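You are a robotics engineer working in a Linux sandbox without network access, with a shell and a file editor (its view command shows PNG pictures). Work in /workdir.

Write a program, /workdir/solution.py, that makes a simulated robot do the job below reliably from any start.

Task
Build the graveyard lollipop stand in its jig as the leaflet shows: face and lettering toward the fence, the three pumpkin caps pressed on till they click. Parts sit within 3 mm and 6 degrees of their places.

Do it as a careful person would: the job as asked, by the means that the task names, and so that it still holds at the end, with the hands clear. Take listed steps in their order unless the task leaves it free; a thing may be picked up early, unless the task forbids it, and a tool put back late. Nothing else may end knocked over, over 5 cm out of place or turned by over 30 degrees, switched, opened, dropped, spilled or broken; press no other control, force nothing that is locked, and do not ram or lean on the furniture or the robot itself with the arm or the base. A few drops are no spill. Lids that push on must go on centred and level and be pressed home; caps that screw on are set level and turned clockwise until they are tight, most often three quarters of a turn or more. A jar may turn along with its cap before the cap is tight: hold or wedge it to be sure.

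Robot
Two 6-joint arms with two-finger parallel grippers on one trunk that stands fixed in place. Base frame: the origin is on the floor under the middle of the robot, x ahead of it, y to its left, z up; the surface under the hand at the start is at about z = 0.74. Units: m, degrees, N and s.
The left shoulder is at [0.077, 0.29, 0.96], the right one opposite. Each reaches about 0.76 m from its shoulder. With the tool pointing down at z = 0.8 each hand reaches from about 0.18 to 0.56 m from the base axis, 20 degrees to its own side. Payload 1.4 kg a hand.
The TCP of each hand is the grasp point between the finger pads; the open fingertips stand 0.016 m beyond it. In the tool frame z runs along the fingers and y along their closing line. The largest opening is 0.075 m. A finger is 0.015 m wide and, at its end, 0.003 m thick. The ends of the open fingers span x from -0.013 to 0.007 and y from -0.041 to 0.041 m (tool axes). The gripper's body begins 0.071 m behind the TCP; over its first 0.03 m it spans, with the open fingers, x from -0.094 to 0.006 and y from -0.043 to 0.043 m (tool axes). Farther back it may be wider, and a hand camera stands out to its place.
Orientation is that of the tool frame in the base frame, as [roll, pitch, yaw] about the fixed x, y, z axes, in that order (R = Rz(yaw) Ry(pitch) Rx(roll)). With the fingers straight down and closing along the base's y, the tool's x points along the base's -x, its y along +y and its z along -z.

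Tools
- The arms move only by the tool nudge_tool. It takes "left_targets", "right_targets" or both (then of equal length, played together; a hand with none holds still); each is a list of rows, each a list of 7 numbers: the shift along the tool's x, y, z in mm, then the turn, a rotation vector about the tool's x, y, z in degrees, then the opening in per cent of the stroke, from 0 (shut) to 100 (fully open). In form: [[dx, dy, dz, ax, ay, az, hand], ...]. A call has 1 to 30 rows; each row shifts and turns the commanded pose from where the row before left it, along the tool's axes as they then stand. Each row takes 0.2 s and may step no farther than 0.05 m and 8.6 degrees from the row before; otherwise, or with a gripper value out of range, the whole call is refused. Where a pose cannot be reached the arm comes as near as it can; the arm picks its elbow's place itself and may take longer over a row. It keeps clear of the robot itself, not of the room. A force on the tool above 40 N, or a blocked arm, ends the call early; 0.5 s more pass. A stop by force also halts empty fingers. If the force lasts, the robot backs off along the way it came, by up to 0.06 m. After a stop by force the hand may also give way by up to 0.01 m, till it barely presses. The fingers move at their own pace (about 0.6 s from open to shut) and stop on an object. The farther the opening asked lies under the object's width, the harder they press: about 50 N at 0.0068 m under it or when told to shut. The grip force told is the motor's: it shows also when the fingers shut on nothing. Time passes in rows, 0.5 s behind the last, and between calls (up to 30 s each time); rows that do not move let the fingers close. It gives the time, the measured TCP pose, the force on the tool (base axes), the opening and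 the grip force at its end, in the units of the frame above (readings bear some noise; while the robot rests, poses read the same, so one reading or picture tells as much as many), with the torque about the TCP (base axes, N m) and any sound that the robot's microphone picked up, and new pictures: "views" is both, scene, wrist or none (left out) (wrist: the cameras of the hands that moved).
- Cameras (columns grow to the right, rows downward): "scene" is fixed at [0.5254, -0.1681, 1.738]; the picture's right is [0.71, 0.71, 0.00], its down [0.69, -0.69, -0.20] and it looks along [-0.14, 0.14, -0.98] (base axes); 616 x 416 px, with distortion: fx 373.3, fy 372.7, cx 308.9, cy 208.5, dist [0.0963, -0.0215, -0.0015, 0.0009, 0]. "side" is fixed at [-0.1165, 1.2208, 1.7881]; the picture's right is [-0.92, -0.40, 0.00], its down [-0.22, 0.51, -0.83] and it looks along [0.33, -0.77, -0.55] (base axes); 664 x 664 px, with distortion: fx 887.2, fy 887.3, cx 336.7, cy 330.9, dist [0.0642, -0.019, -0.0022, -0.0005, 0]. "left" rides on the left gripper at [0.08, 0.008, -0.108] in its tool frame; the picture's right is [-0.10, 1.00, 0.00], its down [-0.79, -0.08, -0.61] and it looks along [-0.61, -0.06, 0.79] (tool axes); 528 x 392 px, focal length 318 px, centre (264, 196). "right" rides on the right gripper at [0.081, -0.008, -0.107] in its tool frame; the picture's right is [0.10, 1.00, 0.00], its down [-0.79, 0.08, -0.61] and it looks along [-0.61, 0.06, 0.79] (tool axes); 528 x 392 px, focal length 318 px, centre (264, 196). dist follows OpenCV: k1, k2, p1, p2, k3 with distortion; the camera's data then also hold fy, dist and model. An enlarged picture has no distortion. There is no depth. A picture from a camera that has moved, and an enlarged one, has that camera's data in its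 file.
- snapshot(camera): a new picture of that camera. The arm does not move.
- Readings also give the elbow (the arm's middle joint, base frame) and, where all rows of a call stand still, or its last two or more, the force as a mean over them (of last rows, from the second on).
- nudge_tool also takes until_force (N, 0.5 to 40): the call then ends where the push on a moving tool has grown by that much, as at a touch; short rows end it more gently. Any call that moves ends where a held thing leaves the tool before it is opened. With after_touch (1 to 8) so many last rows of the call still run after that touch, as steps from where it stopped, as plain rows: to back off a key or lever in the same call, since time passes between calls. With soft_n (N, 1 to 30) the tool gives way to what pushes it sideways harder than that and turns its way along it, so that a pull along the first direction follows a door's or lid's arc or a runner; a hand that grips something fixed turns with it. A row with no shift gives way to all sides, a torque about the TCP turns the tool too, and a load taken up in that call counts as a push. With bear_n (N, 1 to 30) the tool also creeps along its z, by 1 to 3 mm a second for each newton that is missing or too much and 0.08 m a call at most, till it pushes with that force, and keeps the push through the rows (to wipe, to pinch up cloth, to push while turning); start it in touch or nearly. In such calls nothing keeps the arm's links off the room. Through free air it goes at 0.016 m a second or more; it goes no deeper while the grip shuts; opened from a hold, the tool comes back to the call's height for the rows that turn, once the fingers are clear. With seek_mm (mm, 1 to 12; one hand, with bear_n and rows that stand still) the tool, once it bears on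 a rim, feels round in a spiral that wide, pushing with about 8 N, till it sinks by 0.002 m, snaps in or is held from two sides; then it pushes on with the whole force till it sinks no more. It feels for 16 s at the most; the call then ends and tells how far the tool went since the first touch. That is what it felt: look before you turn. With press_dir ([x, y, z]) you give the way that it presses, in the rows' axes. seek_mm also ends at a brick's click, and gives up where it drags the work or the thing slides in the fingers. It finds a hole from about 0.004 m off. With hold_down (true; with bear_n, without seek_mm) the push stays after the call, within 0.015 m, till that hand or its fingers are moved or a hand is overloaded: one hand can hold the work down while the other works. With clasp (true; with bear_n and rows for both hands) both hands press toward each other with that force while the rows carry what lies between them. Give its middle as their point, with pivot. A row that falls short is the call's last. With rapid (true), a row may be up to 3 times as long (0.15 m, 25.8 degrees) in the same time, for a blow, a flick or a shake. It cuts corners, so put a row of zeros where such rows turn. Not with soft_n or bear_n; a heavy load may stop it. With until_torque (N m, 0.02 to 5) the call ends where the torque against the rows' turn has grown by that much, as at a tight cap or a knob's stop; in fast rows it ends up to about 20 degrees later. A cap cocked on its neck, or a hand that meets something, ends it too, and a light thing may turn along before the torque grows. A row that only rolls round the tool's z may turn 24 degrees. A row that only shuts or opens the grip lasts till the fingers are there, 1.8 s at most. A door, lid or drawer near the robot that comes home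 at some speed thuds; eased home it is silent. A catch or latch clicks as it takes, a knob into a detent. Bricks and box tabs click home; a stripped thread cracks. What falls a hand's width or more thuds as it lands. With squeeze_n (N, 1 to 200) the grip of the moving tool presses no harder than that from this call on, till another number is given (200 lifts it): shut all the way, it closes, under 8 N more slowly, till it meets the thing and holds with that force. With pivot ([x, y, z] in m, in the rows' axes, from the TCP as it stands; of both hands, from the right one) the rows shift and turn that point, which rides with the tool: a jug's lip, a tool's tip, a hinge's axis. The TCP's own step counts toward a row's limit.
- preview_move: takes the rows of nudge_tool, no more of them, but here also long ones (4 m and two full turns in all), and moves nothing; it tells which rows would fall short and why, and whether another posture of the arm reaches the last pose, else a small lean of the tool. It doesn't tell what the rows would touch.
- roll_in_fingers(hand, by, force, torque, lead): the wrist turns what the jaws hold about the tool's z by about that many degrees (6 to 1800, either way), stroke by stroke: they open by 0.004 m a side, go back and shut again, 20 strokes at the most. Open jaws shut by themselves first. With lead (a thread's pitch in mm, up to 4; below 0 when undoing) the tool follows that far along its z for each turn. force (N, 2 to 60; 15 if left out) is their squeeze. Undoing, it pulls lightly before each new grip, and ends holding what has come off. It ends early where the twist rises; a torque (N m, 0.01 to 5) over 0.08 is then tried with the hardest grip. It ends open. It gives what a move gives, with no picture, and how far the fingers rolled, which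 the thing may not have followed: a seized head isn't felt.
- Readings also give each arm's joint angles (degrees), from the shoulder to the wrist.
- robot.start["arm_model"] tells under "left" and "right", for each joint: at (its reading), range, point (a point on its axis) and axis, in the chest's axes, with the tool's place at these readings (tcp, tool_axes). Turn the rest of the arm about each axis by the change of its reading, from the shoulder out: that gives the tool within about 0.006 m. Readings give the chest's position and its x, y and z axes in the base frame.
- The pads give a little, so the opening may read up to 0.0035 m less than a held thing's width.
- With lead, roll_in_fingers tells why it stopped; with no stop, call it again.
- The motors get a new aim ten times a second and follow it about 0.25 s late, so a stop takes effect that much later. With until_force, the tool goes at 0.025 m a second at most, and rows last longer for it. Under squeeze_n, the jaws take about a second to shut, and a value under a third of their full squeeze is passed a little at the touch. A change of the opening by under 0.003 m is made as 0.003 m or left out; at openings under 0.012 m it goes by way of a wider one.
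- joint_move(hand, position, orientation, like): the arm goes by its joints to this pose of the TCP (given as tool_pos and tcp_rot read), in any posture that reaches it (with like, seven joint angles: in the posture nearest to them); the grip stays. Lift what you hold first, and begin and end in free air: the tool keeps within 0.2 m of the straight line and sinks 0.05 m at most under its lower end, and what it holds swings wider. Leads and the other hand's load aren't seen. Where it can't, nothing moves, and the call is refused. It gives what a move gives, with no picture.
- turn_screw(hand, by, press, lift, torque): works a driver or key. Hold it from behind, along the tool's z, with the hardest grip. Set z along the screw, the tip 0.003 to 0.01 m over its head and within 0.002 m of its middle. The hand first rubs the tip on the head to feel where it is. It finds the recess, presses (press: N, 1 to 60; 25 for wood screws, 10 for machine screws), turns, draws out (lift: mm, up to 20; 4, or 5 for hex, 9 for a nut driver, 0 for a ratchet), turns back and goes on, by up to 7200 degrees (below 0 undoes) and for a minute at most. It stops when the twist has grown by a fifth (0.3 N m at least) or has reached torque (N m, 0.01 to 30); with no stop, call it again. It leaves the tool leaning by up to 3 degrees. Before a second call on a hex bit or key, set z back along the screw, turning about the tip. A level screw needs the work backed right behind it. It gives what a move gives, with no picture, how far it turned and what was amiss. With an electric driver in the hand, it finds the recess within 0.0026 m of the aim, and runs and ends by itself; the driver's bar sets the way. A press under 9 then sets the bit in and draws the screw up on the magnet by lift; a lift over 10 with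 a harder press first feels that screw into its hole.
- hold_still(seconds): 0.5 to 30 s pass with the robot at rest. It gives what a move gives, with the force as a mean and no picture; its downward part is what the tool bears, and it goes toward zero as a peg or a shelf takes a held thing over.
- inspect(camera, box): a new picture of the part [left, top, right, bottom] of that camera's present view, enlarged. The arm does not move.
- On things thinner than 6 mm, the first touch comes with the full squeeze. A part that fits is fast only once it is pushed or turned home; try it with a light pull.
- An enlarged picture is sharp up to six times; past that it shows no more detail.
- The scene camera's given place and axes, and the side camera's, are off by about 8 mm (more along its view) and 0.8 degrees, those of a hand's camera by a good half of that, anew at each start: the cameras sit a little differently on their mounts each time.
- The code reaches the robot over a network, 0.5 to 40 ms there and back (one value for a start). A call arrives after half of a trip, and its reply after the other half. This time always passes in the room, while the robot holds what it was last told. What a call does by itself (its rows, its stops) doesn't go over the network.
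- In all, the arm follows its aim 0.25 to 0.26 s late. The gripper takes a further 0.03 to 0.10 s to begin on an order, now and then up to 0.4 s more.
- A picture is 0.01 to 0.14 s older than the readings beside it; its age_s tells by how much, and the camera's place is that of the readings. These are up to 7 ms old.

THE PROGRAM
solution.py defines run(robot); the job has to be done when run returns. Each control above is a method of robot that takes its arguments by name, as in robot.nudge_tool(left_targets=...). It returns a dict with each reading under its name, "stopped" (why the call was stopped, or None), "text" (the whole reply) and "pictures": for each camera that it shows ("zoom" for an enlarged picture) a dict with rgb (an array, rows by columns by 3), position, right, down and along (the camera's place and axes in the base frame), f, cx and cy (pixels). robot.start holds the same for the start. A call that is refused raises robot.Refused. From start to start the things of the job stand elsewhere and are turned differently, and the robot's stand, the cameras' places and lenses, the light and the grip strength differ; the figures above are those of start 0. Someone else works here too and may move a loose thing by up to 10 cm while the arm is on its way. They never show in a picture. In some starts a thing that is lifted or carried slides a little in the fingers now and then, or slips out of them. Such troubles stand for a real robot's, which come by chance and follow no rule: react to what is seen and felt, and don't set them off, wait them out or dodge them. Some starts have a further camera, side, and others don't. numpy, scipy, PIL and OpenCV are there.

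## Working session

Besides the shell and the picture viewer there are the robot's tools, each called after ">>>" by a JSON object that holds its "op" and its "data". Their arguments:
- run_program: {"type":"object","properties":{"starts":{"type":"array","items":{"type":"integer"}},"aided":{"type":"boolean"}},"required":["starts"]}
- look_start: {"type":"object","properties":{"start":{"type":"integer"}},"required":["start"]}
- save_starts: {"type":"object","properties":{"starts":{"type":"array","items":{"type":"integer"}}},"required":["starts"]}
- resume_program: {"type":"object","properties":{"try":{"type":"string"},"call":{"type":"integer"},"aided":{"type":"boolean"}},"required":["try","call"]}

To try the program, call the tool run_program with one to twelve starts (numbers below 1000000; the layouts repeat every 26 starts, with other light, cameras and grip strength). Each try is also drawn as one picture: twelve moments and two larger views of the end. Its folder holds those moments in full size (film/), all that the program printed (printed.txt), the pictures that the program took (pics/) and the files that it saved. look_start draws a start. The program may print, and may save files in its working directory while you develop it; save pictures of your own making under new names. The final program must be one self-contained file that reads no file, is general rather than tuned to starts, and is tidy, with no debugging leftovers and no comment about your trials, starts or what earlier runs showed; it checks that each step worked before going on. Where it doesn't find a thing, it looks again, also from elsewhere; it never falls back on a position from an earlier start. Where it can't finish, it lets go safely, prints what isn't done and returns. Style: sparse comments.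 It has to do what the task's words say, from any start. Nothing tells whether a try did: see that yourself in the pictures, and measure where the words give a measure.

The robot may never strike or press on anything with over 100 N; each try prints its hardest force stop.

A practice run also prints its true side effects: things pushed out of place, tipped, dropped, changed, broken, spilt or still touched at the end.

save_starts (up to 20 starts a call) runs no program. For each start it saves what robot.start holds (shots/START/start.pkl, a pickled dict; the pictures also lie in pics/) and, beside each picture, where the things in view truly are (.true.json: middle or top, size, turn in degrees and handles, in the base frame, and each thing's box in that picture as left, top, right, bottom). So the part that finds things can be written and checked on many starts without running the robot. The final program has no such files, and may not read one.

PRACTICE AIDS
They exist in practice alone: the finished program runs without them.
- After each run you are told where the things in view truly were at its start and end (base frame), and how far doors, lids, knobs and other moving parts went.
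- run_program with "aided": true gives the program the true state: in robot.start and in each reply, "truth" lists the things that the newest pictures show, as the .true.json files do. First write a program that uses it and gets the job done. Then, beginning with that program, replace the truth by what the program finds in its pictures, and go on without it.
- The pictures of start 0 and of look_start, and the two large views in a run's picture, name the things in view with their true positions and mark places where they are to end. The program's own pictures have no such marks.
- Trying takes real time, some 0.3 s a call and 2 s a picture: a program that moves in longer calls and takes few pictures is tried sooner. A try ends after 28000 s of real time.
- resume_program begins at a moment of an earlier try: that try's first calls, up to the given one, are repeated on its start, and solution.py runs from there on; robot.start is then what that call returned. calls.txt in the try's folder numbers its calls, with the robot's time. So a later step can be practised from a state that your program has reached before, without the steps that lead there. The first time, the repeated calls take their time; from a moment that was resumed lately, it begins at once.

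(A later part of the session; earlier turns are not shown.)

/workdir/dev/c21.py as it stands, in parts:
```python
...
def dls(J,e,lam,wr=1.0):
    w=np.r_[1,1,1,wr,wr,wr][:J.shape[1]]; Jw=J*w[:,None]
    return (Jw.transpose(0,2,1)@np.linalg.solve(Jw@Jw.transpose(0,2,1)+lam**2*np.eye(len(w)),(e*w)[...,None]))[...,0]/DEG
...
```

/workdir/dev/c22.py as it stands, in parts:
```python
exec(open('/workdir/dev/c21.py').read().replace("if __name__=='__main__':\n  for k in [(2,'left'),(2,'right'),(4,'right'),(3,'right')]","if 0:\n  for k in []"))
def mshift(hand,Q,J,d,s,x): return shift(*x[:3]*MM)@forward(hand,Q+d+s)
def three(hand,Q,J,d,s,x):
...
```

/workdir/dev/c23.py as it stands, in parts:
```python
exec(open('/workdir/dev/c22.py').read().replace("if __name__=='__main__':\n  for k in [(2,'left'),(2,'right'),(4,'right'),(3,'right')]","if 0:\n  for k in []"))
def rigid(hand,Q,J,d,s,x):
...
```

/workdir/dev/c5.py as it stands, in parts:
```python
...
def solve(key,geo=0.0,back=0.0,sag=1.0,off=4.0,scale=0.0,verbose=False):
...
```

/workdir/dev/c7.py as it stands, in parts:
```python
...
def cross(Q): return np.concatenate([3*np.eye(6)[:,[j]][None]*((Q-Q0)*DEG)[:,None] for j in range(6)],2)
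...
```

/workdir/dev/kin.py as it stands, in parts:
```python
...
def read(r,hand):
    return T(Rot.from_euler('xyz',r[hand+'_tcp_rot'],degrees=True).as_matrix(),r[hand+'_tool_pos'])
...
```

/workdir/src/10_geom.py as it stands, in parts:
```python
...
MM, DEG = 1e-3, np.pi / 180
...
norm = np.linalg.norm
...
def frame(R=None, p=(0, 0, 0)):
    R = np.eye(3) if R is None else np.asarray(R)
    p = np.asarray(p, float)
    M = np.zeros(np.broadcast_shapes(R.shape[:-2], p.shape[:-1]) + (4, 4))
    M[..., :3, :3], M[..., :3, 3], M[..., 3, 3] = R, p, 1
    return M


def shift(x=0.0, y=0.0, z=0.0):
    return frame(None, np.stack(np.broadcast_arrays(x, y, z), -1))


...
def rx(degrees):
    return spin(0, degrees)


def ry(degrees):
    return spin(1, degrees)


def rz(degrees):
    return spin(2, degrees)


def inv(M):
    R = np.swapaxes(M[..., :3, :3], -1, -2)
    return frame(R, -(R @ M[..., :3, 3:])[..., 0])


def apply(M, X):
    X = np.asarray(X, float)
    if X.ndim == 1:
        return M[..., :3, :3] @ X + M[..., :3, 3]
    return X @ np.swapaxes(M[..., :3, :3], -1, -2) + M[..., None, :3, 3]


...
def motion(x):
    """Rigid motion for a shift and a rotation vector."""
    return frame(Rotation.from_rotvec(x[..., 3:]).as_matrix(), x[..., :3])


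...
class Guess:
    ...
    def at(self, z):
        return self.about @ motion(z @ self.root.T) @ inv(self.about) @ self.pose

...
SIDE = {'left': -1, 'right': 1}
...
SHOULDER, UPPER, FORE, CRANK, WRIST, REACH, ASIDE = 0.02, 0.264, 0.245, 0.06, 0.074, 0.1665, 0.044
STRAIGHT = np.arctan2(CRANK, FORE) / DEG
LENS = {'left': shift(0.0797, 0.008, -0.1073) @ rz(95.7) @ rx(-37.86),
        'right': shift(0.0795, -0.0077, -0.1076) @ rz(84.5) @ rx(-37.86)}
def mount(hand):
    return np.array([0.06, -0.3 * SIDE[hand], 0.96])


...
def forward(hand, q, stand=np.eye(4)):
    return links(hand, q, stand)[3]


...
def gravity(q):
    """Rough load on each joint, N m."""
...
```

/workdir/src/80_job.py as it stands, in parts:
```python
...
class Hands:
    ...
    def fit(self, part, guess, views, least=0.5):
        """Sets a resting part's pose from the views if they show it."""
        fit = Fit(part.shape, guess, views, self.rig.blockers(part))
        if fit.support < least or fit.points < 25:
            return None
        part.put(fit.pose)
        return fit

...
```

```bash
cd /workdir && cat > dev/c25.py <<'E'
exec(open('/workdir/dev/c22.py').read().replace("if __name__=='__main__':\n  for k in [(2,'left'),(2,'right'),(4,'right'),(3,'right')]","if 0:\n  for k in []"))
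def stand(hand,x): at=frame(None,mount(hand)); return at@motion(np.r_[x[:3]*MM,x[3:]*DEG])@inv(at)
def make(it,rot,st,fixed=False):
    def m(hand,Q,J,d,s,x):
        lam,wr=(0.05,1) if fixed else np.exp(x[6:8])
        e=np.tile(np.r_[x[:3]*MM,x[3:6]*DEG],(len(Q),1)); q=Q+d+s
        if it==0: q=q+dls(J,e,lam,wr)
        for _ in range(it): q=Q+d+s+dls(jac(hand,q),e,lam,wr)
        return stand(hand,x[8:])@forward(hand,q)
    return m,np.r_[np.zeros(6),np.log(.05),0,np.zeros(6)],np.r_[[30]*3,[rot]*3,1,1,[3*st]*3,[.7*st]*3]
if __name__=='__main__':
  for k in [(2,'left'),(2,'right'),(4,'right'),(3,'right')]:
    for it in (0,1,4):
      fit(k,*make(it,2,0),f'it{it} rot'); fit(k,*make(it,0,1),f'it{it} stand')
E
python3 dev/c25.py | sed 's/, 0.0//g; s/, -0.0,/,/g'
```

```text
(2, 'left') it0 rot n 30 cost 396 rms 2.2 0.37 off [ 0.1  0.5 -0.   6.3 -0.1  2.1] sag [ -0.   4. -11.] cam [-2.8 -0.8  0.7] base [2.7 1.2 0.3] X [32.571, 1.408, -2.468, 0.177, -0.47259, -3.107, 1.21]
(2, 'left') it0 stand n 30 cost 316 rms 2.0 0.38 off [-0.   0.9 -0.5  6.1 -0.1  2.2] sag [ -1.  11. -13.] cam [-2.6 -1.1  0.9] base [ 0.8  0.6 -0.2] X [34.662, 3.378, -7.76, -3.205, 1.001, -7.506, -5.13, 2.197, 0.611, -1.06901]
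(2, 'left') it1 rot n 30 cost 390 rms 2.2 0.36 off [ 0.1  0.6 -0.4  6.1 -0.1  2.1] sag [ -1.   9. -19.] cam [-2.9 -0.8  0.7] base [2.5 1.1 0.3] X [31.233, 1.712, -3.445, 0.153, -0.096, 0.109, -3.139, 0.962]
(2, 'left') it1 stand n 30 cost 319 rms 2.1 0.37 off [-0.1  0.9 -0.8  6.1 -0.2  2.3] sag [ -2.  14. -20.] cam [-2.6 -0.9  0.7] base [ 0.8  0.6 -0.1] X [33.481, 3.185, -6.47, -3.27, 0.73, -7.412, -4.969, 1.28, 0.588, -0.74908]
(2, 'left') it4 rot n 30 cost 376 rms 2.2 0.36 off [ 0.1  0.1  0.   6.2 -0.1  2.2] sag [ -1.  11. -20.] cam [-2.9 -0.7  0.6] base [ 1.4  1.5 -0.2] X [31.899, 2.814, -6.683, 0.136, -0.303, 0.133, -2.961, 1.126]
(2, 'left') it4 stand n 30 cost 328 rms 2.0 0.37 off [-0.1  0.4 -0.2  6.1 -0.1  2.3] sag [ -2.  16. -26.] cam [-2.8 -0.8  0.6] base [ 0.5  0.5 -0.1] X [31.821, 3.604, -8.807, -2.989, 0.943, -4.064, -4.587, 0.545, 0.491, -0.73504]
(2, 'right') it0 rot n 18 cost 97 rms 1.3 0.24 off [ 0.   0.2  0.1  3.9 -1.6 -2.7] sag [ 2.  5. 13.] cam [2.4 1.2 2.9] base [1.9 0.1 0.4] X [23.797, -2.152, -0.574, -0.352, -0.245, -0.362, -3.099, 1.101]
(2, 'right') it0 stand n 18 cost 73 rms 1.1 0.24 off [-0.3  0.4  0.   3.9 -1.5 -2.7] sag [ 2.  4. 12.] cam [1.7 0.9 3.3] base [ 0.6 -0.2  0.1] X [24.652, -0.677, -0.914, -3.54, 0.796, -5.751, 1.616, -0.943, -0.567, -0.464, -0.005]
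(2, 'right') it1 rot n 18 cost 92 rms 1.3 0.23 off [ 0.1  0.1  0.1  3.9 -1.6 -2.7] sag [ 2.  3. 12.] cam [2.4 1.2 2.8] base [ 2.  -0.1  0.4] X [23.408, -2.587, -2.214, -0.389, -0.057, -0.311, -3.11, 1.061]
(2, 'right') it1 stand n 18 cost 69 rms 1.0 0.23 off [-0.2  0.2  0.1  3.9 -1.6 -2.7] sag [ 1.  2. 10.] cam [1.7 1.1 3. ] base [ 0.7 -0.3  0.1] X [24.97, -1.816, -1.363, -3.51, 0.788, -5.958, 2.397, -1.059, -0.608, -0.214, -0.007]
(2, 'right') it4 rot n 18 cost 85 rms 1.2 0.23 off [ 0.1 -0.2  0.2  3.9 -1.6 -2.7] sag [ 2.  6. 11.] cam [2.4 0.8 3.3] base [ 1.4 -0.3  0.3] X [23.446, -3.539, -2.949, -0.385, -0.138, -0.348, -3.081, 1.079]
(2, 'right') it4 stand n 18 cost 72 rms 1.1 0.23 off [-0.2  0.   0.2  3.9 -1.5 -2.7] sag [ 2.  5. 10.] cam [1.8 0.6 3.5] base [ 0.4 -0.3  0.1] X [22.934, -2.797, -2.32, -3.162, 0.989, -3.482, 2.739, -0.851, -0.527, -0.316, -0.006]
(4, 'right') it0 rot n 14 cost 75 rms 1.8 0.29 off [ 0.5 -0.2  0.5  2.5  1.7 -2.2] sag [2. 0. 5.] cam [-2.7 -3.6  2.3] base [1.7 0.2 0.5] X [13.451, 4.363, 0.6835, 0.128, -0.288, -3.811, 0.8]
(4, 'right') it0 stand n 14 cost 70 rms 1.7 0.29 off [ 0.2 -0.2  0.6  2.4  1.6 -2.1] sag [ 1. -0.  4.] cam [-3.1 -3.6  2.3] base [ 0.3 -0.1  0.1] X [13.949, 5.492, 1.221, -3.832, 0.714, -2.945, 0.552, -0.663, -0.197, -0.02605]
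(4, 'right') it1 rot n 14 cost 75 rms 1.8 0.29 off [ 0.5 -0.2  0.5  2.5  1.7 -2.2] sag [2. 0. 4.] cam [-2.7 -3.6  2.3] base [1.7 0.2 0.5] X [13.159, 4.026, 0.40335, 0.167, -0.345, -3.855, 0.754]
(4, 'right') it1 stand n 14 cost 71 rms 1.7 0.29 off [ 0.2 -0.2  0.6  2.4  1.6 -2.1] sag [ 1. -1.  3.] cam [-3.1 -3.6  2.3] base [ 0.3 -0.1  0.1] X [13.572, 5.479, 1.36, -3.877, 0.665, -2.901, 0.585, -0.605, -0.2296205]
(4, 'right') it4 rot n 14 cost 68 rms 1.7 0.29 off [ 0.5 -0.2  0.2  2.6  1.7 -2.3] sag [2. 2. 5.] cam [-2.7 -3.9  2.9] base [1.1 0.3 0.4] X [11.501, 3.852, -0.07169, 0.143, -0.383, -3.565, 0.902]
(4, 'right') it4 stand n 14 cost 67 rms 1.6 0.29 off [ 0.2 -0.1  0.3  2.6  1.6 -2. ] sag [1. 0. 4.] cam [-3.1 -4.   3. ] base [0.2 0.1 0.1] X [10.803, 6.62, 1.059, -3.602, 0.841, -1.562, -0.803, -0.732, -0.2554505]
(3, 'right') it0 rot n 24 cost 33 rms 0.7 0.14 off [ 0.6  0.  -0.4 -2.6  2.   1.8] sag [ 3.  2. 35.] cam [-3.2 -1.5  2.2] base [-0.  -0.1 -0.1] X [-13.848, -0.299, 1.916, -0.178, -0.238, 0.164, -4.001, -0.27]
(3, 'right') it0 stand n 24 cost 28 rms 0.6 0.14 off [ 0.7  0.2 -0.6 -2.7  2.   1.8] sag [ 2.  7. 33.] cam [-3.1 -1.5  2.3] base [-0.1 -0.  -0.1] X [-14.744, -0.901, 0.672, -3.996, -0.307, 0.522, 0.348, 0.703, -0.233, -0.33613]
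(3, 'right') it1 rot n 24 cost 34 rms 0.7 0.14 off [ 0.6 -0.1 -0.3 -2.6  2.   1.9] sag [ 3.  1. 36.] cam [-3.3 -1.3  2. ] base [ 0.  -0.  -0.1] X [-13.798, -0.121, 0.987, -0.199, -0.191, 0.21, -3.99, -0.144]
(3, 'right') it1 stand n 24 cost 29 rms 0.6 0.14 off [ 0.7 -0.1 -0.6 -2.6  2.   1.8] sag [ 3.  7. 35.] cam [-3.1 -1.3  1.9] base [-0.   0.  -0.1] X [-13.978, -0.178, -0.431, -4.029, -0.14, 0.239, -0.378, 0.774, -0.263, -0.27115]
(3, 'right') it4 rot n 24 cost 42 rms 0.7 0.14 off [ 0.5 -0.2 -1.  -2.1  2.1  1.8] sag [ 5.  4. 45.] cam [-3.2 -2.   3.2] base [0.7 0.1 0.3] X [-14.709, -0.456, 0.503, -0.083, -0.127, 0.205, -4.458, -0.032]
(3, 'right') it4 stand n 24 cost 36 rms 0.6 0.14 off [ 0.7 -0.2 -1.1 -2.3  2.1  1.8] sag [ 4.  8. 42.] cam [-3.  -1.8  2.8] base [ 0.4 -0.   0.2] X [-10.322, -1.675, 1.598, -4.327, -0.022, -3.822, 0.258, -1.75, -0.203, -0.22612]
```

```bash
cd /workdir && cat > dev/c26.py <<'E'
exec(open('/workdir/dev/c25.py').read().replace("if __name__=='__main__':\n  for k in [(2,'left'),(2,'right'),(4,'right'),(3,'right')]","if 0:\n  for k in []"))
def ik(hand,q,T,n,lam,wr):
    for _ in range(n):
        F=forward(hand,q); e=np.c_[(T-F)[:,:3,3],Rotation.from_matrix(T[:,:3,:3]@F[:,:3,:3].transpose(0,2,1)).as_rotvec()]
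        q=q+dls(jac(hand,q),e,lam,wr)
    return q
def make2(n,mode):
    def m(hand,Q,J,d,s,x):
        lam,wr=np.exp(x[3:5]); C=shift(*x[:3]*MM)
        if mode==0: q=ik(hand,Q+d,C@forward(hand,Q+d),n,lam,wr)+s
        if mode==1: q=ik(hand,Q,C@forward(hand,Q),n,lam,wr)+d+s
        if mode==2: q=ik(hand,Q,C@forward(hand,Q+d),n,lam,wr)+s
        if mode==3:
            q=Q
            for _ in range(6): q=q+Q-ik(hand,q,inv(C)@forward(hand,q),n,lam,wr)
            q=q+d+s
        return stand(hand,x[5:])@forward(hand,q)
    return m,np.r_[np.zeros(3),np.log(.05),0,np.zeros(6)],np.r_[[30]*3,1,1,[3]*3,[.7]*3]
if __name__=='__main__':
  for k in [(2,'left'),(2,'right')]:
    for n,mode in [(1,2),(2,0),(2,1),(2,2),(4,0),(4,2),(1,3),(2,3)]:
      fit(k,*make2(n,mode),f'n{n} m{mode}')
E
python3 dev/c26.py
```

```text
(2, 'left') n1 m2 n 30 cost 328 rms 2.0 0.38 off [ 0.1  1.2 -1.   6.2 -0.1  2. ] sag [ -1.  14. -13.] cam [-3.  -1.4  1. ] base [ 0.8  0.6 -0.2] X [34.634, 4.441, -7.489, -3.31, 0.799, -7.626, -5.73, 2.116, 0.586, -1.016, 0.167]
(2, 'left') n2 m0 n 30 cost 300 rms 1.9 0.37 off [-0.1  0.6 -0.3  6.  -0.1  2.2] sag [ -1.  16. -20.] cam [-2.7 -0.9  0.8] base [ 0.7  0.6 -0.2] X [32.43, 4.706, -8.459, -2.625, 0.89, -6.009, -5.696, 2.0, 0.501, -0.766, -0.001]
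(2, 'left') n2 m1 n 30 cost 306 rms 1.9 0.38 off [-0.1  0.6 -0.   6.   0.   2.2] sag [ -1.  12. -13.] cam [-2.7 -1.1  0.8] base [ 0.6  0.6 -0.2] X [32.867, 4.492, -8.469, -2.579, 1.066, -5.518, -5.726, 1.827, 0.536, -1.007, 0.001]
(2, 'left') n2 m2 n 30 cost 304 rms 1.9 0.37 off [ 0.1  0.6 -0.3  6.  -0.1  2.2] sag [ -1.  16. -20.] cam [-2.8 -0.8  0.6] base [ 0.7  0.7 -0.2] X [33.181, 5.57, -8.638, -2.686, 0.708, -6.323, -6.561, 2.246, 0.498, -0.756, 0.123]
(2, 'left') n4 m0 n 30 cost 295 rms 1.9 0.37 off [-0.1  0.5 -0.3  6.  -0.1  2.2] sag [ -1.  16. -18.] cam [-2.7 -1.2  1.1] base [ 0.6  0.7 -0.2] X [30.9, 5.295, -8.205, -2.203, 0.932, -5.154, -6.014, 1.778, 0.505, -0.751, 0.001]
(2, 'left') n4 m2 n 30 cost 300 rms 1.9 0.36 off [-0.   0.4 -0.2  5.9 -0.1  2.2] sag [ -1.  16. -17.] cam [-2.7 -1.1  0.9] base [ 0.6  0.8 -0.2] X [31.418, 6.165, -8.444, -2.246, 0.877, -5.288, -6.962, 2.022, 0.5, -0.735, 0.034]
(2, 'left') n1 m3 n 30 cost 336 rms 2.0 0.38 off [-0.1  0.5  0.1  6.1  0.   2.2] sag [ -2.  12. -21.] cam [-2.9 -1.   0.8] base [0.4 0.6 0.1] X [31.7, 4.064, -6.942, -2.944, 1.092, -3.168, -4.96, -0.618, 0.524, -0.976, 0.001]
(2, 'left') n2 m3 n 30 cost 321 rms 2.0 0.38 off [-0.1  0.6 -0.1  6.1 -0.   2.2] sag [ -2.  13. -17.] cam [-2.8 -1.3  1.2] base [0.4 0.6 0. ] X [30.175, 4.889, -6.273, -2.542, 1.116, -3.693, -5.756, -0.154, 0.588, -0.965, 0.001]
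(2, 'right') n1 m2 n 18 cost 77 rms 1.1 0.24 off [-0.   0.4 -0.3  4.  -1.5 -2.7] sag [ 2.  8. 11.] cam [1.7 0.7 3.4] base [ 0.6 -0.2  0.1] X [24.426, -0.704, -0.777, -3.652, 0.776, -5.814, 1.569, -1.146, -0.605, -0.435, -0.237]
(2, 'right') n2 m0 n 18 cost 65 rms 1.1 0.23 off [-0.2  0.1  0.4  3.9 -1.5 -2.7] sag [ 2. -0. 10.] cam [1.7 1.  3.1] base [ 0.5 -0.4  0. ] X [23.97, -3.622, -2.698, -2.774, 0.947, -4.893, 3.622, -0.31, -0.547, -0.295, -0.005]
(2, 'right') n2 m1 n 18 cost 72 rms 1.1 0.24 off [-0.3  0.2  0.1  3.8 -1.5 -2.7] sag [ 2.  7. 13.] cam [1.8 0.7 3.5] base [ 0.5 -0.3  0. ] X [23.165, -2.312, -1.883, -2.78, 0.979, -4.353, 2.71, -0.404, -0.519, -0.508, -0.005]
(2, 'right') n2 m2 n 18 cost 66 rms 1.1 0.23 off [-0.2  0.1  0.4  3.9 -1.5 -2.7] sag [ 2. -1.  9.] cam [1.7 1.  3.1] base [ 0.5 -0.4  0. ] X [24.038, -3.808, -2.656, -2.802, 0.946, -4.88, 3.836, -0.36, -0.542, -0.291, -0.039]
(2, 'right') n4 m0 n 18 cost 65 rms 1.1 0.23 off [-0.2  0.   0.4  3.9 -1.5 -2.7] sag [ 2. -0. 10.] cam [1.7 0.8 3.4] base [ 0.5 -0.4  0. ] X [22.911, -4.076, -2.854, -2.345, 0.945, -4.298, 3.918, -0.156, -0.544, -0.3, -0.004]
(2, 'right') n4 m2 n 18 cost 65 rms 1.1 0.23 off [-0.2  0.   0.5  3.9 -1.5 -2.7] sag [ 2. -1. 11.] cam [1.7 0.9 3.3] base [ 0.5 -0.5  0. ] X [22.969, -4.3, -2.92, -2.364, 0.943, -4.244, 4.16, -0.152, -0.54, -0.297, -0.015]
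(2, 'right') n1 m3 n 18 cost 79 rms 1.2 0.24 off [-0.3  0.2  0.1  3.9 -1.5 -2.7] sag [ 2.  7. 12.] cam [1.9 0.4 3.9] base [ 0.3 -0.2  0.1] X [22.076, -1.523, -1.331, -3.163, 1.026, -2.902, 1.926, -1.045, -0.5, -0.51, -0.006]
(2, 'right') n2 m3 n 18 cost 75 rms 1.2 0.24 off [-0.3  0.2  0.   3.9 -1.5 -2.7] sag [ 2.  7. 12.] cam [1.8 0.5 3.9] base [ 0.4 -0.3  0.1] X [21.522, -2.362, -1.493, -2.743, 1.005, -3.297, 2.639, -0.653, -0.535, -0.485, -0.005]
```

```bash
cd /workdir && cat > dev/c27.py <<'E'
exec(open('/workdir/dev/c26.py').read().replace("if __name__=='__main__':\n  for k in [(2,'left'),(2,'right')]","if 0:\n  for k in []"))
def loads(hand,Q,com=(-0.03,0,-0.11)):
    T=forward(hand,Q); J=jac(hand,Q); r=T[:,:3,:3]@np.array(com); f=np.array([0,0,-7.0]); w=np.c_[np.tile(f,(len(Q),1)),np.cross(r,f)]
    return (w[:,None]@J)[:,0]
for key in [(2,'left'),(2,'right'),(4,'right')]:
  m,x0,sd=make2(2,0); o,x=fit(key,m,x0,sd,'')
  Q,B,W,base=DATA[key]; hand=key[1]; J=jac(hand,Q)
  F=m(hand,Q,J,x[:6]+0*Q,x[6:12]*gravity(Q),x0+x[24:]); T=base@motion(x[18:24])@inv(B)@inv(LENS[hand]@motion(x[12:18]))
  L=loads(hand,Q)
  for i in np.argsort(Q[:,5]):
    q,t,f=Q[i],T[i],F[i]; e=(t-f)[:3,3]*1000; w=Rotation.from_matrix(t[:3,:3]@f[:3,:3].T).as_rotvec()/DEG
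    P(q.round(),'e',e,'w',(w*100).round(),'j456',(np.linalg.solve(J[i,3:,3:],w)*100).round(),'load',(L[i,3:]*100).round(),round(norm(o.fun[6*i:6*i+6])**2))
E
python3 dev/c27.py
```

```text
(2, 'left')  n 30 cost 300 rms 1.9 0.37 off [-0.1  0.6 -0.3  6.  -0.1  2.2] sag [ -1.  16. -20.] cam [-2.7 -0.9  0.8] base [ 0.7  0.6 -0.2] X [32.43, 4.706, -8.459, -2.625, 0.89, -6.009, -5.696, 2.0, 0.501, -0.766, -0.001]
[  23.   56.   50.   47.   61. -111.] e [-1.4 -0.2 -0.3] w [ 2. 24. 12.] j456 [15. -2. 16.] load [44. 10.  6.] 10
[  18.   34.   92.   13.   55. -106.] e [-0.3 -2.  -1.2] w [-19. -27. -12.] j456 [-29. -15.  -4.] load [61. 11.  7.] 11
[  14.   44.   78.   31.   55. -100.] e [-0.2 -0.7 -1.1] w [  6. -29.  -3.] j456 [-20.  10. -11.] load [42. 13.  5.] 7
[  9.  27. 107.  -0.  49. -97.] e [ 0.6 -0.2  0.5] w [ 12. -17.  -8.] j456 [ -1.   5. -21.] load [64. 13.  8.] 2
[ 41.  26. 114. -12.  98. -88.] e [-0.3 -0.3 -0.2] w [-13.  -8. -27.] j456 [-16. -24. -13.] load [70. -9.  8.] 6
[ 35.  27. 117. -25.  83. -86.] e [-0.1 -0.4  0.2] w [-6. -4. -4.] j456 [-7. -5.  0.] load [80. -2.  8.] 0
[ 26.  30.  97.   7.  75. -84.] e [ 0.9 -0.6  0. ] w [ -9. -25. -22.] j456 [-22. -14. -18.] load [67.  1.  7.] 10
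[ 12.  33.  81.  32.  55. -77.] e [ 0.4  0.4 -0.3] w [ 10. -38.  -4.] j456 [-26.  12. -16.] load [49. 12.  4.] 8
[ 27.  61.  26.  73.  75. -62.] e [-0.2  0.   3.2] w [ 1. 49. 44.] j456 [32. -5. 50.] load [26.  2.  2.] 44
[ 15.  61.  42.  64.  52. -61.] e [1.1 2.5 0.2] w [ 9. 19. 18.] j456 [ 7.  8. 22.] load [15. 17. -1.] 10
[ 21.  61.  37.  66.  61. -55.] e [1.  0.7 0.7] w [-2. 24. 24.] j456 [ 7. -4. 30.] load [19. 12. -0.] 8
[ 24.  56.  51.  37.  59. -48.] e [-0.8  1.  -0.1] w [ 7. 16. 30.] j456 [ 2. 18. 28.] load [48. 11.  2.] 9
[ 29.  61.  33.  67.  74. -41.] e [-0.3 -1.2  1.2] w [-9. 23. 24.] j456 [  7. -10.  31.] load [23.  4.  0.] 17
[ 27.  58.  50.  29.  57. -39.] e [-0.   0.3 -0.2] w [16. 22. 29.] j456 [16. 23. 22.] load [55. 12.  1.] 10
[ 28.  58.  41.  61.  72. -33.] e [-0.6 -0.1  1. ] w [ 1. 13. 19.] j456 [ 5.  1. 21.] load [23.  7. -1.] 6
[ 25.  54.  53.  32.  65. -32.] e [-0.5  0.2  0.1] w [ 5. 11.  4.] j456 [11.  3.  4.] load [53.  9.  1.] 2
[ 31.  32.  89.  10.  82. -24.] e [1.4 0.5 0.1] w [ -1. -17. -23.] j456 [-12. -12. -22.] load [62.  1.  2.] 7
[11. 54. 45. 58. 52. -7.] e [0.8 4.5 0.2] w [17. 21. 28.] j456 [ 8. 22. 26.] load [24. 21. -5.] 29
[ 57.  59.  44.  62. 125.  15.] e [ 0.3  0.  -0.2] w [-25.  -1. -39.] j456 [-45. -23. -41.] load [ 14. -20.   5.] 7
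[ 20.  28. 137. -53.  29.  23.] e [-1.8 -0.7  1.4] w [-6.  4. 45.] j456 [-40.  40.  48.] load [60. 14. -6.] 4
[ 61.  48.  63.  53. 128.  32.] e [-0.2  2.  -0.4] w [-20.  -2. -37.] j456 [-45. -18. -42.] load [ 14. -20.   4.] 3
[ 33.  22. 112.   6.  74.  36.] e [-0.1  1.1 -0.2] w [  4. -23.  -4.] j456 [-13.  10. -14.] load [52. 12. -5.] 6
[29. 43. 71. 39. 64. 48.] e [-0.1  0.3 -1.3] w [ 10. -23. -29.] j456 [  1.   5. -39.] load [33. 21. -6.] 11
[ 45.  43.  92. -10.  97.  75.] e [-0.6  0.3 -1.3] w [ 11.   7. -25.] j456 [ 11. -19. -17.] load [74.  3. -8.] 4
[ 32.   1. 162. -65.  81.  76.] e [ 0.3  0.2 -0.6] w [ 1. 22. 34.] j456 [17. 32. 16.] load [88.  2. -9.] 5
[ 64.  58.  40.  72. 122.  80.] e [-1.4  1.1 -0.7] w [-21.   8. -49.] j456 [-43. -25. -53.] load [ 14. -12.  -1.] 7
[  3.  11. 156. -72.  22.  90.] e [-1.  -1.6  1. ] w [-12.   7.  22.] j456 [-29.  21.  39.] load [ 57.   3. -10.] 10
[ 51.  53.  48.  57. 105.  93.] e [-0.1 -0.6 -0.4] w [-12.   3. -46.] j456 [-18. -27. -40.] load [36. -0. -4.] 14
[ 44.  28. 102.   7.  91.  96.] e [-1.1  0.4 -0.3] w [  3.  -5. -32.] j456 [ -2. -17. -27.] load [62.  6. -7.] 6
[ 54.  40.  74.  38. 108.  97.] e [-1.5  1.  -0.1] w [-12.  -2. -45.] j456 [-23. -26. -39.] load [46. -2. -5.] 7
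(2, 'right')  n 18 cost 65 rms 1.1 0.23 off [-0.2  0.1  0.4  3.9 -1.5 -2.7] sag [ 2. -0. 10.] cam [1.7 1.  3.1] base [ 0.5 -0.4  0. ] X [23.97, -3.622, -2.698, -2.774, 0.947, -4.893, 3.622, -0.31, -0.547, -0.295, -0.005]
[  16.   63.   33.   76.   78. -107.] e [ 0.2 -0.3 -0.7] w [ -3.  59. -18.] j456 [ 53. -11.  20.] load [17. -1.  2.] 8
[  16.   45.   57.   67.   84. -100.] e [ 0.  -0.6 -0.3] w [ 24. -25.  -7.] j456 [-32. -14.  10.] load [20. -5.  2.] 3
[ 30.  26. 104.   5.  94. -87.] e [-0.4  0.  -0.3] w [  3. -14. -13.] j456 [-13.  13.   6.] load [64. -9.  7.] 1
[ 36.  22. 129. -30. 109. -70.] e [ 0.1  0.5 -0.1] w [ -0. -27.   1.] j456 [-27.   7. -16.] load [ 73. -11.   8.] 2
[ 17.  59.  40.  73.  79. -69.] e [-0.8  0.3 -0.4] w [-3. 17. -5.] j456 [16. -2.  5.] load [ 9. -1.  1.] 3
[ 41.  21. 116.  11. 126. -39.] e [ 0.2 -0.5  0. ] w [-5. -5. 11.] j456 [ -9.   0. -16.] load [ 36. -24.   7.] 2
[-19.  20. 108.  30.  64. -33.] e [-1.1 -0.1 -1.4] w [ 11.   3. -15.] j456 [-2. -3. 20.] load [27. 12. -1.] 3
[ 18.  50.  50.  73.  84. -27.] e [-0.3  0.  -0.4] w [ 5. -6.  9.] j456 [-6. -5. -8.] load [ 3. -0. -0.] 1
[ 16.  46.  51.  78.  82. -15.] e [ 0.4 -0.3 -0.1] w [  8. -11.   7.] j456 [-12.  -5.  -7.] load [-1.  3. -1.] 1
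[ 39.   9. 128.  10. 115.   2.] e [-0.3 -0.   0.2] w [-4. -7.  2.] j456 [-5.  5. -6.] load [ 40. -14.   3.] 1
[ 52.  36.  85.  54. 129.  48.] e [ 0.2 -0.7 -0.2] w [-1. -6.  1.] j456 [-5.  6. -2.] load [  1. -19.   3.] 1
[ 45.  63.  37.  82. 123.  52.] e [-0.5  2.2 -0. ] w [23.  2. -8.] j456 [-10. -18.   9.] load [-10. -15.   4.] 15
[ 50.  43.  74.  61. 128.  52.] e [ 0.5 -0.7 -0.3] w [ 7. -8.  1.] j456 [-12.   2.  -1.] load [ -3. -18.   3.] 2
[29. 53. 46. 74. 93. 77.] e [0.1 0.2 0.4] w [-3.  4. -1.] j456 [5. 1. 1.] load [11.  7. -1.] 0
[ 28.  10. 122.  10.  87.  81.] e [ 0.5 -0.4  0.3] w [-11.  -8.   3.] j456 [ -2.   9. -11.] load [54.  9. -6.] 3
[ 25.  26. 101.  25.  87.  90.] e [-0.2 -0.2 -0.3] w [-11.  -5.  13.] j456 [  0.   5. -17.] load [43. 10. -5.] 2
[ 50.  51.  55.  71. 123.  99.] e [ 0.9 -0.9 -0.3] w [  6. -10.  13.] j456 [-19.   3. -15.] load [  4. -13.  -1.] 3
[ 33.  58.  41.  73. 103. 114.] e [-0.8  0.8  0.1] w [11. 23.  4.] j456 [ 13. -21.  -1.] load [17. -0. -2.] 5
(4, 'right')  n 14 cost 68 rms 1.6 0.29 off [ 0.2 -0.2  0.3  2.6  1.6 -2. ] sag [1. 1. 5.] cam [-3.1 -4.1  3.1] base [0.3 0.  0.1] X [12.213, 5.663, 1.068, -3.351, 0.777, -2.799, -0.178, -0.648, -0.249, 0.047, 0.004]
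[  13.   60.   40.   65.   73. -103.] e [0.4 0.  0.2] w [-7. 10.  2.] j456 [12.  5. -3.] load [26.  2.  3.] 1
[ 13.  66.  25.  75.  75. -97.] e [-0.3  3.9  0.2] w [-6. 31. 60.] j456 [ 47. -15. -60.] load [22.  1.  3.] 33
[ 18.  15. 120.   2.  91. -73.] e [-0.3 -0.3 -1.4] w [ -0. -43. -21.] j456 [-40.  24.   6.] load [60. -7.  6.] 6
[ 35.  25. 113.   5. 119. -58.] e [ 0.4 -0.8 -0.1] w [ -3.   5. -14.] j456 [13.  8. 14.] load [ 46. -21.   7.] 2
[ 13.  42.  56.  70.  86. -48.] e [-0.  -0.7  0.3] w [  8. -24. -14.] j456 [-26.   1.  14.] load [13. -4.  1.] 3
[-14.  40.  71.  42.  66. -45.] e [-1.4 -1.  -0.1] w [  6.  -8. -31.] j456 [-20.   8.  34.] load [36.  8.  1.] 3
[ 22.  13. 121.   9.  93. -11.] e [ 0.1 -0.2  0. ] w [-1. -4. -8.] j456 [-3.  7.  5.] load [47. -3.  2.] 0
[ 40.  56.  51.  66. 127.  -7.] e [-0.2  0.2 -0.5] w [  4.  -4. -16.] j456 [ 6.  1. 20.] load [  0. -25.   6.] 2
[15. 61. 35. 74. 77.  3.] e [-0.6  1.1  0.5] w [-8. 21. 23.] j456 [ 28.  -2. -23.] load [ 7.  9. -2.] 7
[ 25.  12. 127.   0.  90.  40.] e [-0.1  0.1  0. ] w [-9.  1. -9.] j456 [ 4. 12.  1.] load [54.  5. -4.] 0
[ 42.  55.  54.  61. 120.  87.] e [ 0.5  0.5 -1. ] w [ -4.  -5. -16.] j456 [ 8.  9. 17.] load [ 16. -11.  -1.] 2
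[ 20.  19. 115.   4.  80.  97.] e [ 0.5 -0.6  0.3] w [-12.   1. -13.] j456 [ 5. 17.  2.] load [60. 12. -6.] 3
[26. 49. 59. 39. 99. 98.] e [-0.3  0.  -0.2] w [-2. -1. -3.] j456 [0. 3. 1.] load [52.  3. -6.] 0
[ 36.  40.  73.  45. 108. 106.] e [ 0.6 -0.1 -0.7] w [ -6. -12. -12.] j456 [-4. 15.  8.] load [37. -3. -4.] 1
```

```bash
cd /workdir && cat > dev/c28.py <<'E'
exec(open('/workdir/dev/c25.py').read().replace("if __name__=='__main__':\n  for k in [(2,'left'),(2,'right'),(4,'right'),(3,'right')]","if 0:\n  for k in []"))
LONG=np.hypot(FORE,CRANK)
def place(hand,M):
    s = SIDE[hand]
    w = apply(M, [-ASIDE, 0, -REACH]) - mount(hand)
    turn = np.arctan2(w[..., 1], w[..., 0]) / DEG
    R = rz(-turn) @ M
    lean = np.arcsin(np.clip(-R[..., 1, 2], -1, 1)) / DEG
    pitch = np.arctan2(R[..., 0, 2], R[..., 2, 2]) / DEG % 360
    R = rx(-lean) @ ry(-pitch) @ R
    roll = np.arctan2(R[..., 1, 0], R[..., 0, 0]) / DEG
    u = np.hypot(w[..., 0], w[..., 1]) - SHOULDER - WRIST * np.sin(pitch * DEG)
    v = w[..., 2] - WRIST * np.cos(pitch * DEG)
    return s*turn,np.arctan2(u,v),np.hypot(u,v),pitch,90+s*lean,s*roll
def joints(turn,slope,r,pitch,lean,roll):
    k=(r*r-UPPER**2-LONG**2)/(2*UPPER*LONG); bend=np.arccos(np.where(np.abs(k)<=1,k,np.nan))
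    lift=(slope-np.arctan2(LONG*np.sin(bend),UPPER+LONG*np.cos(bend)))/DEG; elbow=bend/DEG+STRAIGHT
    return np.stack([turn,lift,elbow,pitch-lift-elbow,lean,roll],-1)
def displaced(hand,q,c,s0,kind):
    turn,slope,r,*rest=place(hand,frame(None,c)@forward(hand,q))
    r0=np.sqrt(UPPER**2+LONG**2+2*UPPER*LONG*np.cos((q[...,2]-STRAIGHT)*DEG)); s=(UPPER+LONG-r0)/s0+1e-9; d=(r-r0)/s0
    if kind==0: s=np.log1p(np.expm1(s)*np.exp(-d))
    if kind==1:
        from scipy.special import wrightomega; s=wrightomega(s+np.log(s)-d).real
    return joints(turn,slope,UPPER+LONG-s*s0,*rest)
def soft(s0,kind,first=True):
    def m(hand,Q,J,d,s,x):
        q=displaced(hand,Q+d+s,x[:3]*MM,s0,kind) if first else displaced(hand,Q,x[:3]*MM,s0,kind)+d+s
        return stand(hand,x[3:])@forward(hand,q)
    return m,np.zeros(9),np.r_[[20]*3,[2.5]*3,[.5]*3]
if __name__=='__main__':
  P0=P; P=lambda *a:None
  for kind,s0,first in [(0,.001,1),(0,.01,1),(0,.02,1),(0,.03,1),(0,.045,1),(0,.03,0),(1,.01,1),(1,.015,1),(1,.025,1),(1,.015,0)]:
    c=[round(2*fit(k,*soft(s0,kind,first),'',off=3)[0].cost) for k in DATA]; P0(kind,s0,first,sum(c),c)
E
python3 dev/c28.py
```

```text
0 0.001 1 1356 [36, 41, 27, 30, 24, 32, 747, 133, 38, 81, 29, 41, 27, 46, 15, 9]
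0 0.01 1 961 [37, 41, 26, 42, 24, 33, 404, 72, 43, 75, 27, 40, 28, 44, 16, 9]
0 0.02 1 878 [39, 41, 25, 50, 24, 34, 302, 63, 43, 90, 27, 41, 28, 45, 17, 9]
0 0.03 1 911 [40, 41, 25, 50, 24, 34, 307, 73, 43, 105, 28, 41, 28, 45, 18, 9]
0 0.045 1 1005 [41, 41, 25, 50, 24, 33, 365, 88, 42, 125, 29, 40, 28, 46, 19, 9]
0 0.03 0 928 [40, 41, 25, 50, 24, 34, 316, 80, 43, 106, 28, 41, 28, 45, 18, 9]
1 0.01 1 884 [38, 41, 26, 47, 24, 33, 320, 66, 43, 80, 28, 40, 28, 45, 17, 8]
1 0.015 1 890 [39, 41, 25, 49, 24, 33, 313, 68, 43, 89, 28, 40, 28, 45, 17, 8]
1 0.025 1 954 [40, 41, 25, 50, 24, 33, 346, 79, 42, 106, 28, 40, 28, 46, 18, 8]
1 0.015 0 901 [39, 41, 25, 48, 24, 34, 319, 74, 43, 88, 28, 40, 28, 45, 17, 8]
```

```bash
cd /workdir && cat > dev/c29.py <<'E'
exec(open('/workdir/dev/c28.py').read().replace("if __name__=='__main__':\n  P0","if 0:\n  P0"))
def soft2(a,b):
    def m(hand,Q,J,d,s,x):
        return stand(hand,x[3:])@forward(hand,displaced(hand,Q+d+s,x[:3]*MM,max(a*x[0]+b,2)*MM,0))
    return m,np.zeros(9),np.r_[[20]*3,[2.5]*3,[.5]*3]
if __name__=='__main__':
  P0=P; P=lambda *a:None
  for a,b in [(0.5,3),(0.7,2),(0.5,8),(0.9,0)]:
    c=[round(2*fit(k,*soft2(a,b),'',off=3)[0].cost) for k in DATA]; P0(a,b,sum(c),c)
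  np.set_printoptions(precision=1,suppress=True,linewidth=200)
  for k in DATA:
    o,x=fit(k,*soft2(.6,4),'',off=3); q=np.array([0,30,90,60,90,0.]); e=(forward(k[1],q+x[:6])-forward(k[1],q))[:3,3]*1000
    P0(k,round(2*o.cost),'off',x[:6],'sag',(x[7:10]*100).round(),'c',x[24:27],'-e',-e,'stand',x[27:30],(x[30:]*100).round(),'lens',x[12:15]*1000,(x[15:18]/DEG*100).round())
E
python3 dev/c29.py
```

```text
0.5 3 833 [35, 41, 27, 30, 23, 32, 307, 65, 39, 72, 28, 40, 27, 43, 15, 9]
0.7 2 824 [35, 41, 27, 30, 23, 32, 298, 63, 39, 74, 28, 40, 27, 43, 15, 9]
0.5 8 835 [37, 40, 26, 30, 24, 33, 298, 63, 42, 79, 27, 40, 28, 44, 16, 8]
0.9 0 826 [35, 41, 27, 30, 24, 32, 299, 63, 39, 73, 28, 41, 27, 43, 15, 9]
(0, 'left') 35 off [ 0.2 -0.4 -0.   1.4  1.1 -3.5] sag [ 4.  3. 22.] c [ 3.  -3.6 -2.8] -e [ 4.9 -4.7 -3.8] stand [ 0.8 -0.6  0. ] [ 38. -32.  -0.] lens [-3.  -3.6  0. ] [ 4. -4. 14.]
(0, 'right') 41 off [-0.4 -0.3  0.3 -1.  -1.1  3.5] sag [ 3.  6. 31.] c [-3.5 -2.7  0.9] -e [-3.3 -3.3 -0.4] stand [-0. -0.  0.] [-63. -57.  -1.] lens [ 0.1  5.1 -4.1] [-30.   2.  14.]
(3, 'left') 27 off [-0.2 -0.5  0.3  0.5 -0.6 -0.3] sag [ 4.  1. 10.] c [ 1.8  0.7 -2.5] -e [ 2.9  0.3 -1.9] stand [-0.5 -1.   0.1] [ 39. -36.   1.] lens [3.3 5.9 3.4] [ 13. -25. -25.]
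(3, 'right') 30 off [ 0.7 -0.2 -0.8 -2.5  2.1  1.8] sag [ 4.  7. 37.] c [-13.6  -0.7  -0.1] -e [-14.8   0.2  -2.1] stand [-0.2 -0.  -0. ] [-22. -25.   2.] lens [-2.9 -1.5  2.2] [ 2. 21. 28.]
(1, 'left') 23 off [ 0.2 -0.   0.3 -0.   0.6 -3.4] sag [2. 3. 8.] c [ 0.2 -2.7  0.1] -e [ 1.2 -3.2  0.9] stand [-0.3 -0.3 -0. ] [ 42. -41.  -0.] lens [-1.5 -2.4  0.9] [-16.   5.  18.]
(1, 'right') 33 off [ 0.3 -0.1 -0.4  1.3  0.9 -1.9] sag [ 2. 11. 35.] c [ 4.   1.2 -1.3] -e [ 2.8  2.1 -3.2] stand [0.4 0.1 0. ] [-36. -34.   1.] lens [-0.7 -8.  -8.6] [-5. 15.  7.]
(2, 'left') 298 off [-0.   0.  -0.3  6.  -0.1  2.2] sag [ -1.  20. -14.] c [29.8  5.6 -8.5] -e [23.4  1.8 -6.4] stand [-3.8 -6.   1.3] [ 51. -67.   1.] lens [-2.9 -1.5  1.7] [13. -5. -6.]
(2, 'right') 63 off [-0.2 -0.   0.2  3.8 -1.5 -2.6] sag [ 2.  6. 13.] c [21.2 -4.1 -2.4] -e [16.8 -1.2 -3. ] stand [-3.   3.6 -0.2] [-52. -28.  -1.] lens [1.7 0.5 4. ] [-24. -12. -22.]
(4, 'left') 39 off [ 0.1  0.4  0.2 -1.9  0.3 -0.5] sag [3. 5. 3.] c [-6.8 -0.1  2.5] -e [-6.1 -0.9  4.8] stand [-0.2  0.1 -0. ] [ 12. -80.  -0.] lens [-2.   3.4  1.3] [34. -9. -2.]
(4, 'right') 75 off [ 0.2 -0.1  0.3  2.5  1.6 -2. ] sag [1. 1. 7.] c [9.6 6.  1.6] -e [11.9  4.8 -2.1] stand [-0.8 -0.3 -0.8] [-22.   4.  -0.] lens [-3.2 -4.1  3.3] [18. -5. -5.]
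(6, 'left') 28 off [-0.  -0.2  0.6  0.6 -0.1 -0. ] sag [ 3.  1. 22.] c [3.  1.1 0.1] -e [5.3 0.1 0.2] stand [ 0.4 -0.4  0.2] [ 40. -41.   0.] lens [-3.4  1.9 -3.1] [ 24. -52. -34.]
(6, 'right') 40 off [ 0.3 -0.4 -0.1  0.3  0.7 -3.2] sag [ 3.  7. 18.] c [ 2.   1.1 -1.1] -e [-0.1  2.5 -3.2] stand [-0.3  1.2  0.1] [-47. -18.   1.] lens [-6.8 -0.1 -7.5] [-15. -48. -36.]
(7, 'left') 27 off [-0.5 -0.5 -0.1 -0.2 -1.3  1.1] sag [ 3.  1. 14.] c [-3.3  1.5 -1.6] -e [-2.2  1.7 -3.1] stand [ 0.3  0.  -0.1] [ 48. -15.   1.] lens [ 0.   1.8 12. ] [-25.  13.   7.]
(7, 'right') 44 off [-0.5  0.4 -0.4  1.8 -2.1  3.8] sag [ 2.  6. 21.] c [ 5.  -4.8  0.3] -e [ 5.7 -6.  -1. ] stand [ 0.3 -0.1 -0.2] [-38. -45.  -1.] lens [-1.   2.8 -1. ] [  1. -43. -18.]
(8, 'left') 15 off [ 0.2 -0.   0.6  0.9  0.6 -1.1] sag [2. 2. 4.] c [ 4.   0.4 -0.9] -e [ 7.1 -1.2  1.1] stand [ 0.6 -1.3  0.1] [ 41. -59.  -1.] lens [1.8 1.4 1.9] [ 34. -16. -12.]
(8, 'right') 8 off [-0.4 -0.2  0.4 -0.1 -1.4  0.8] sag [1. 0. 3.] c [-1.1 -2.2  0.3] -e [ 1.6 -2.2  0.6] stand [0.  0.1 0.1] [-41. -18.  -1.] lens [1.8 0.9 1.2] [ 1. -3. -3.]
```

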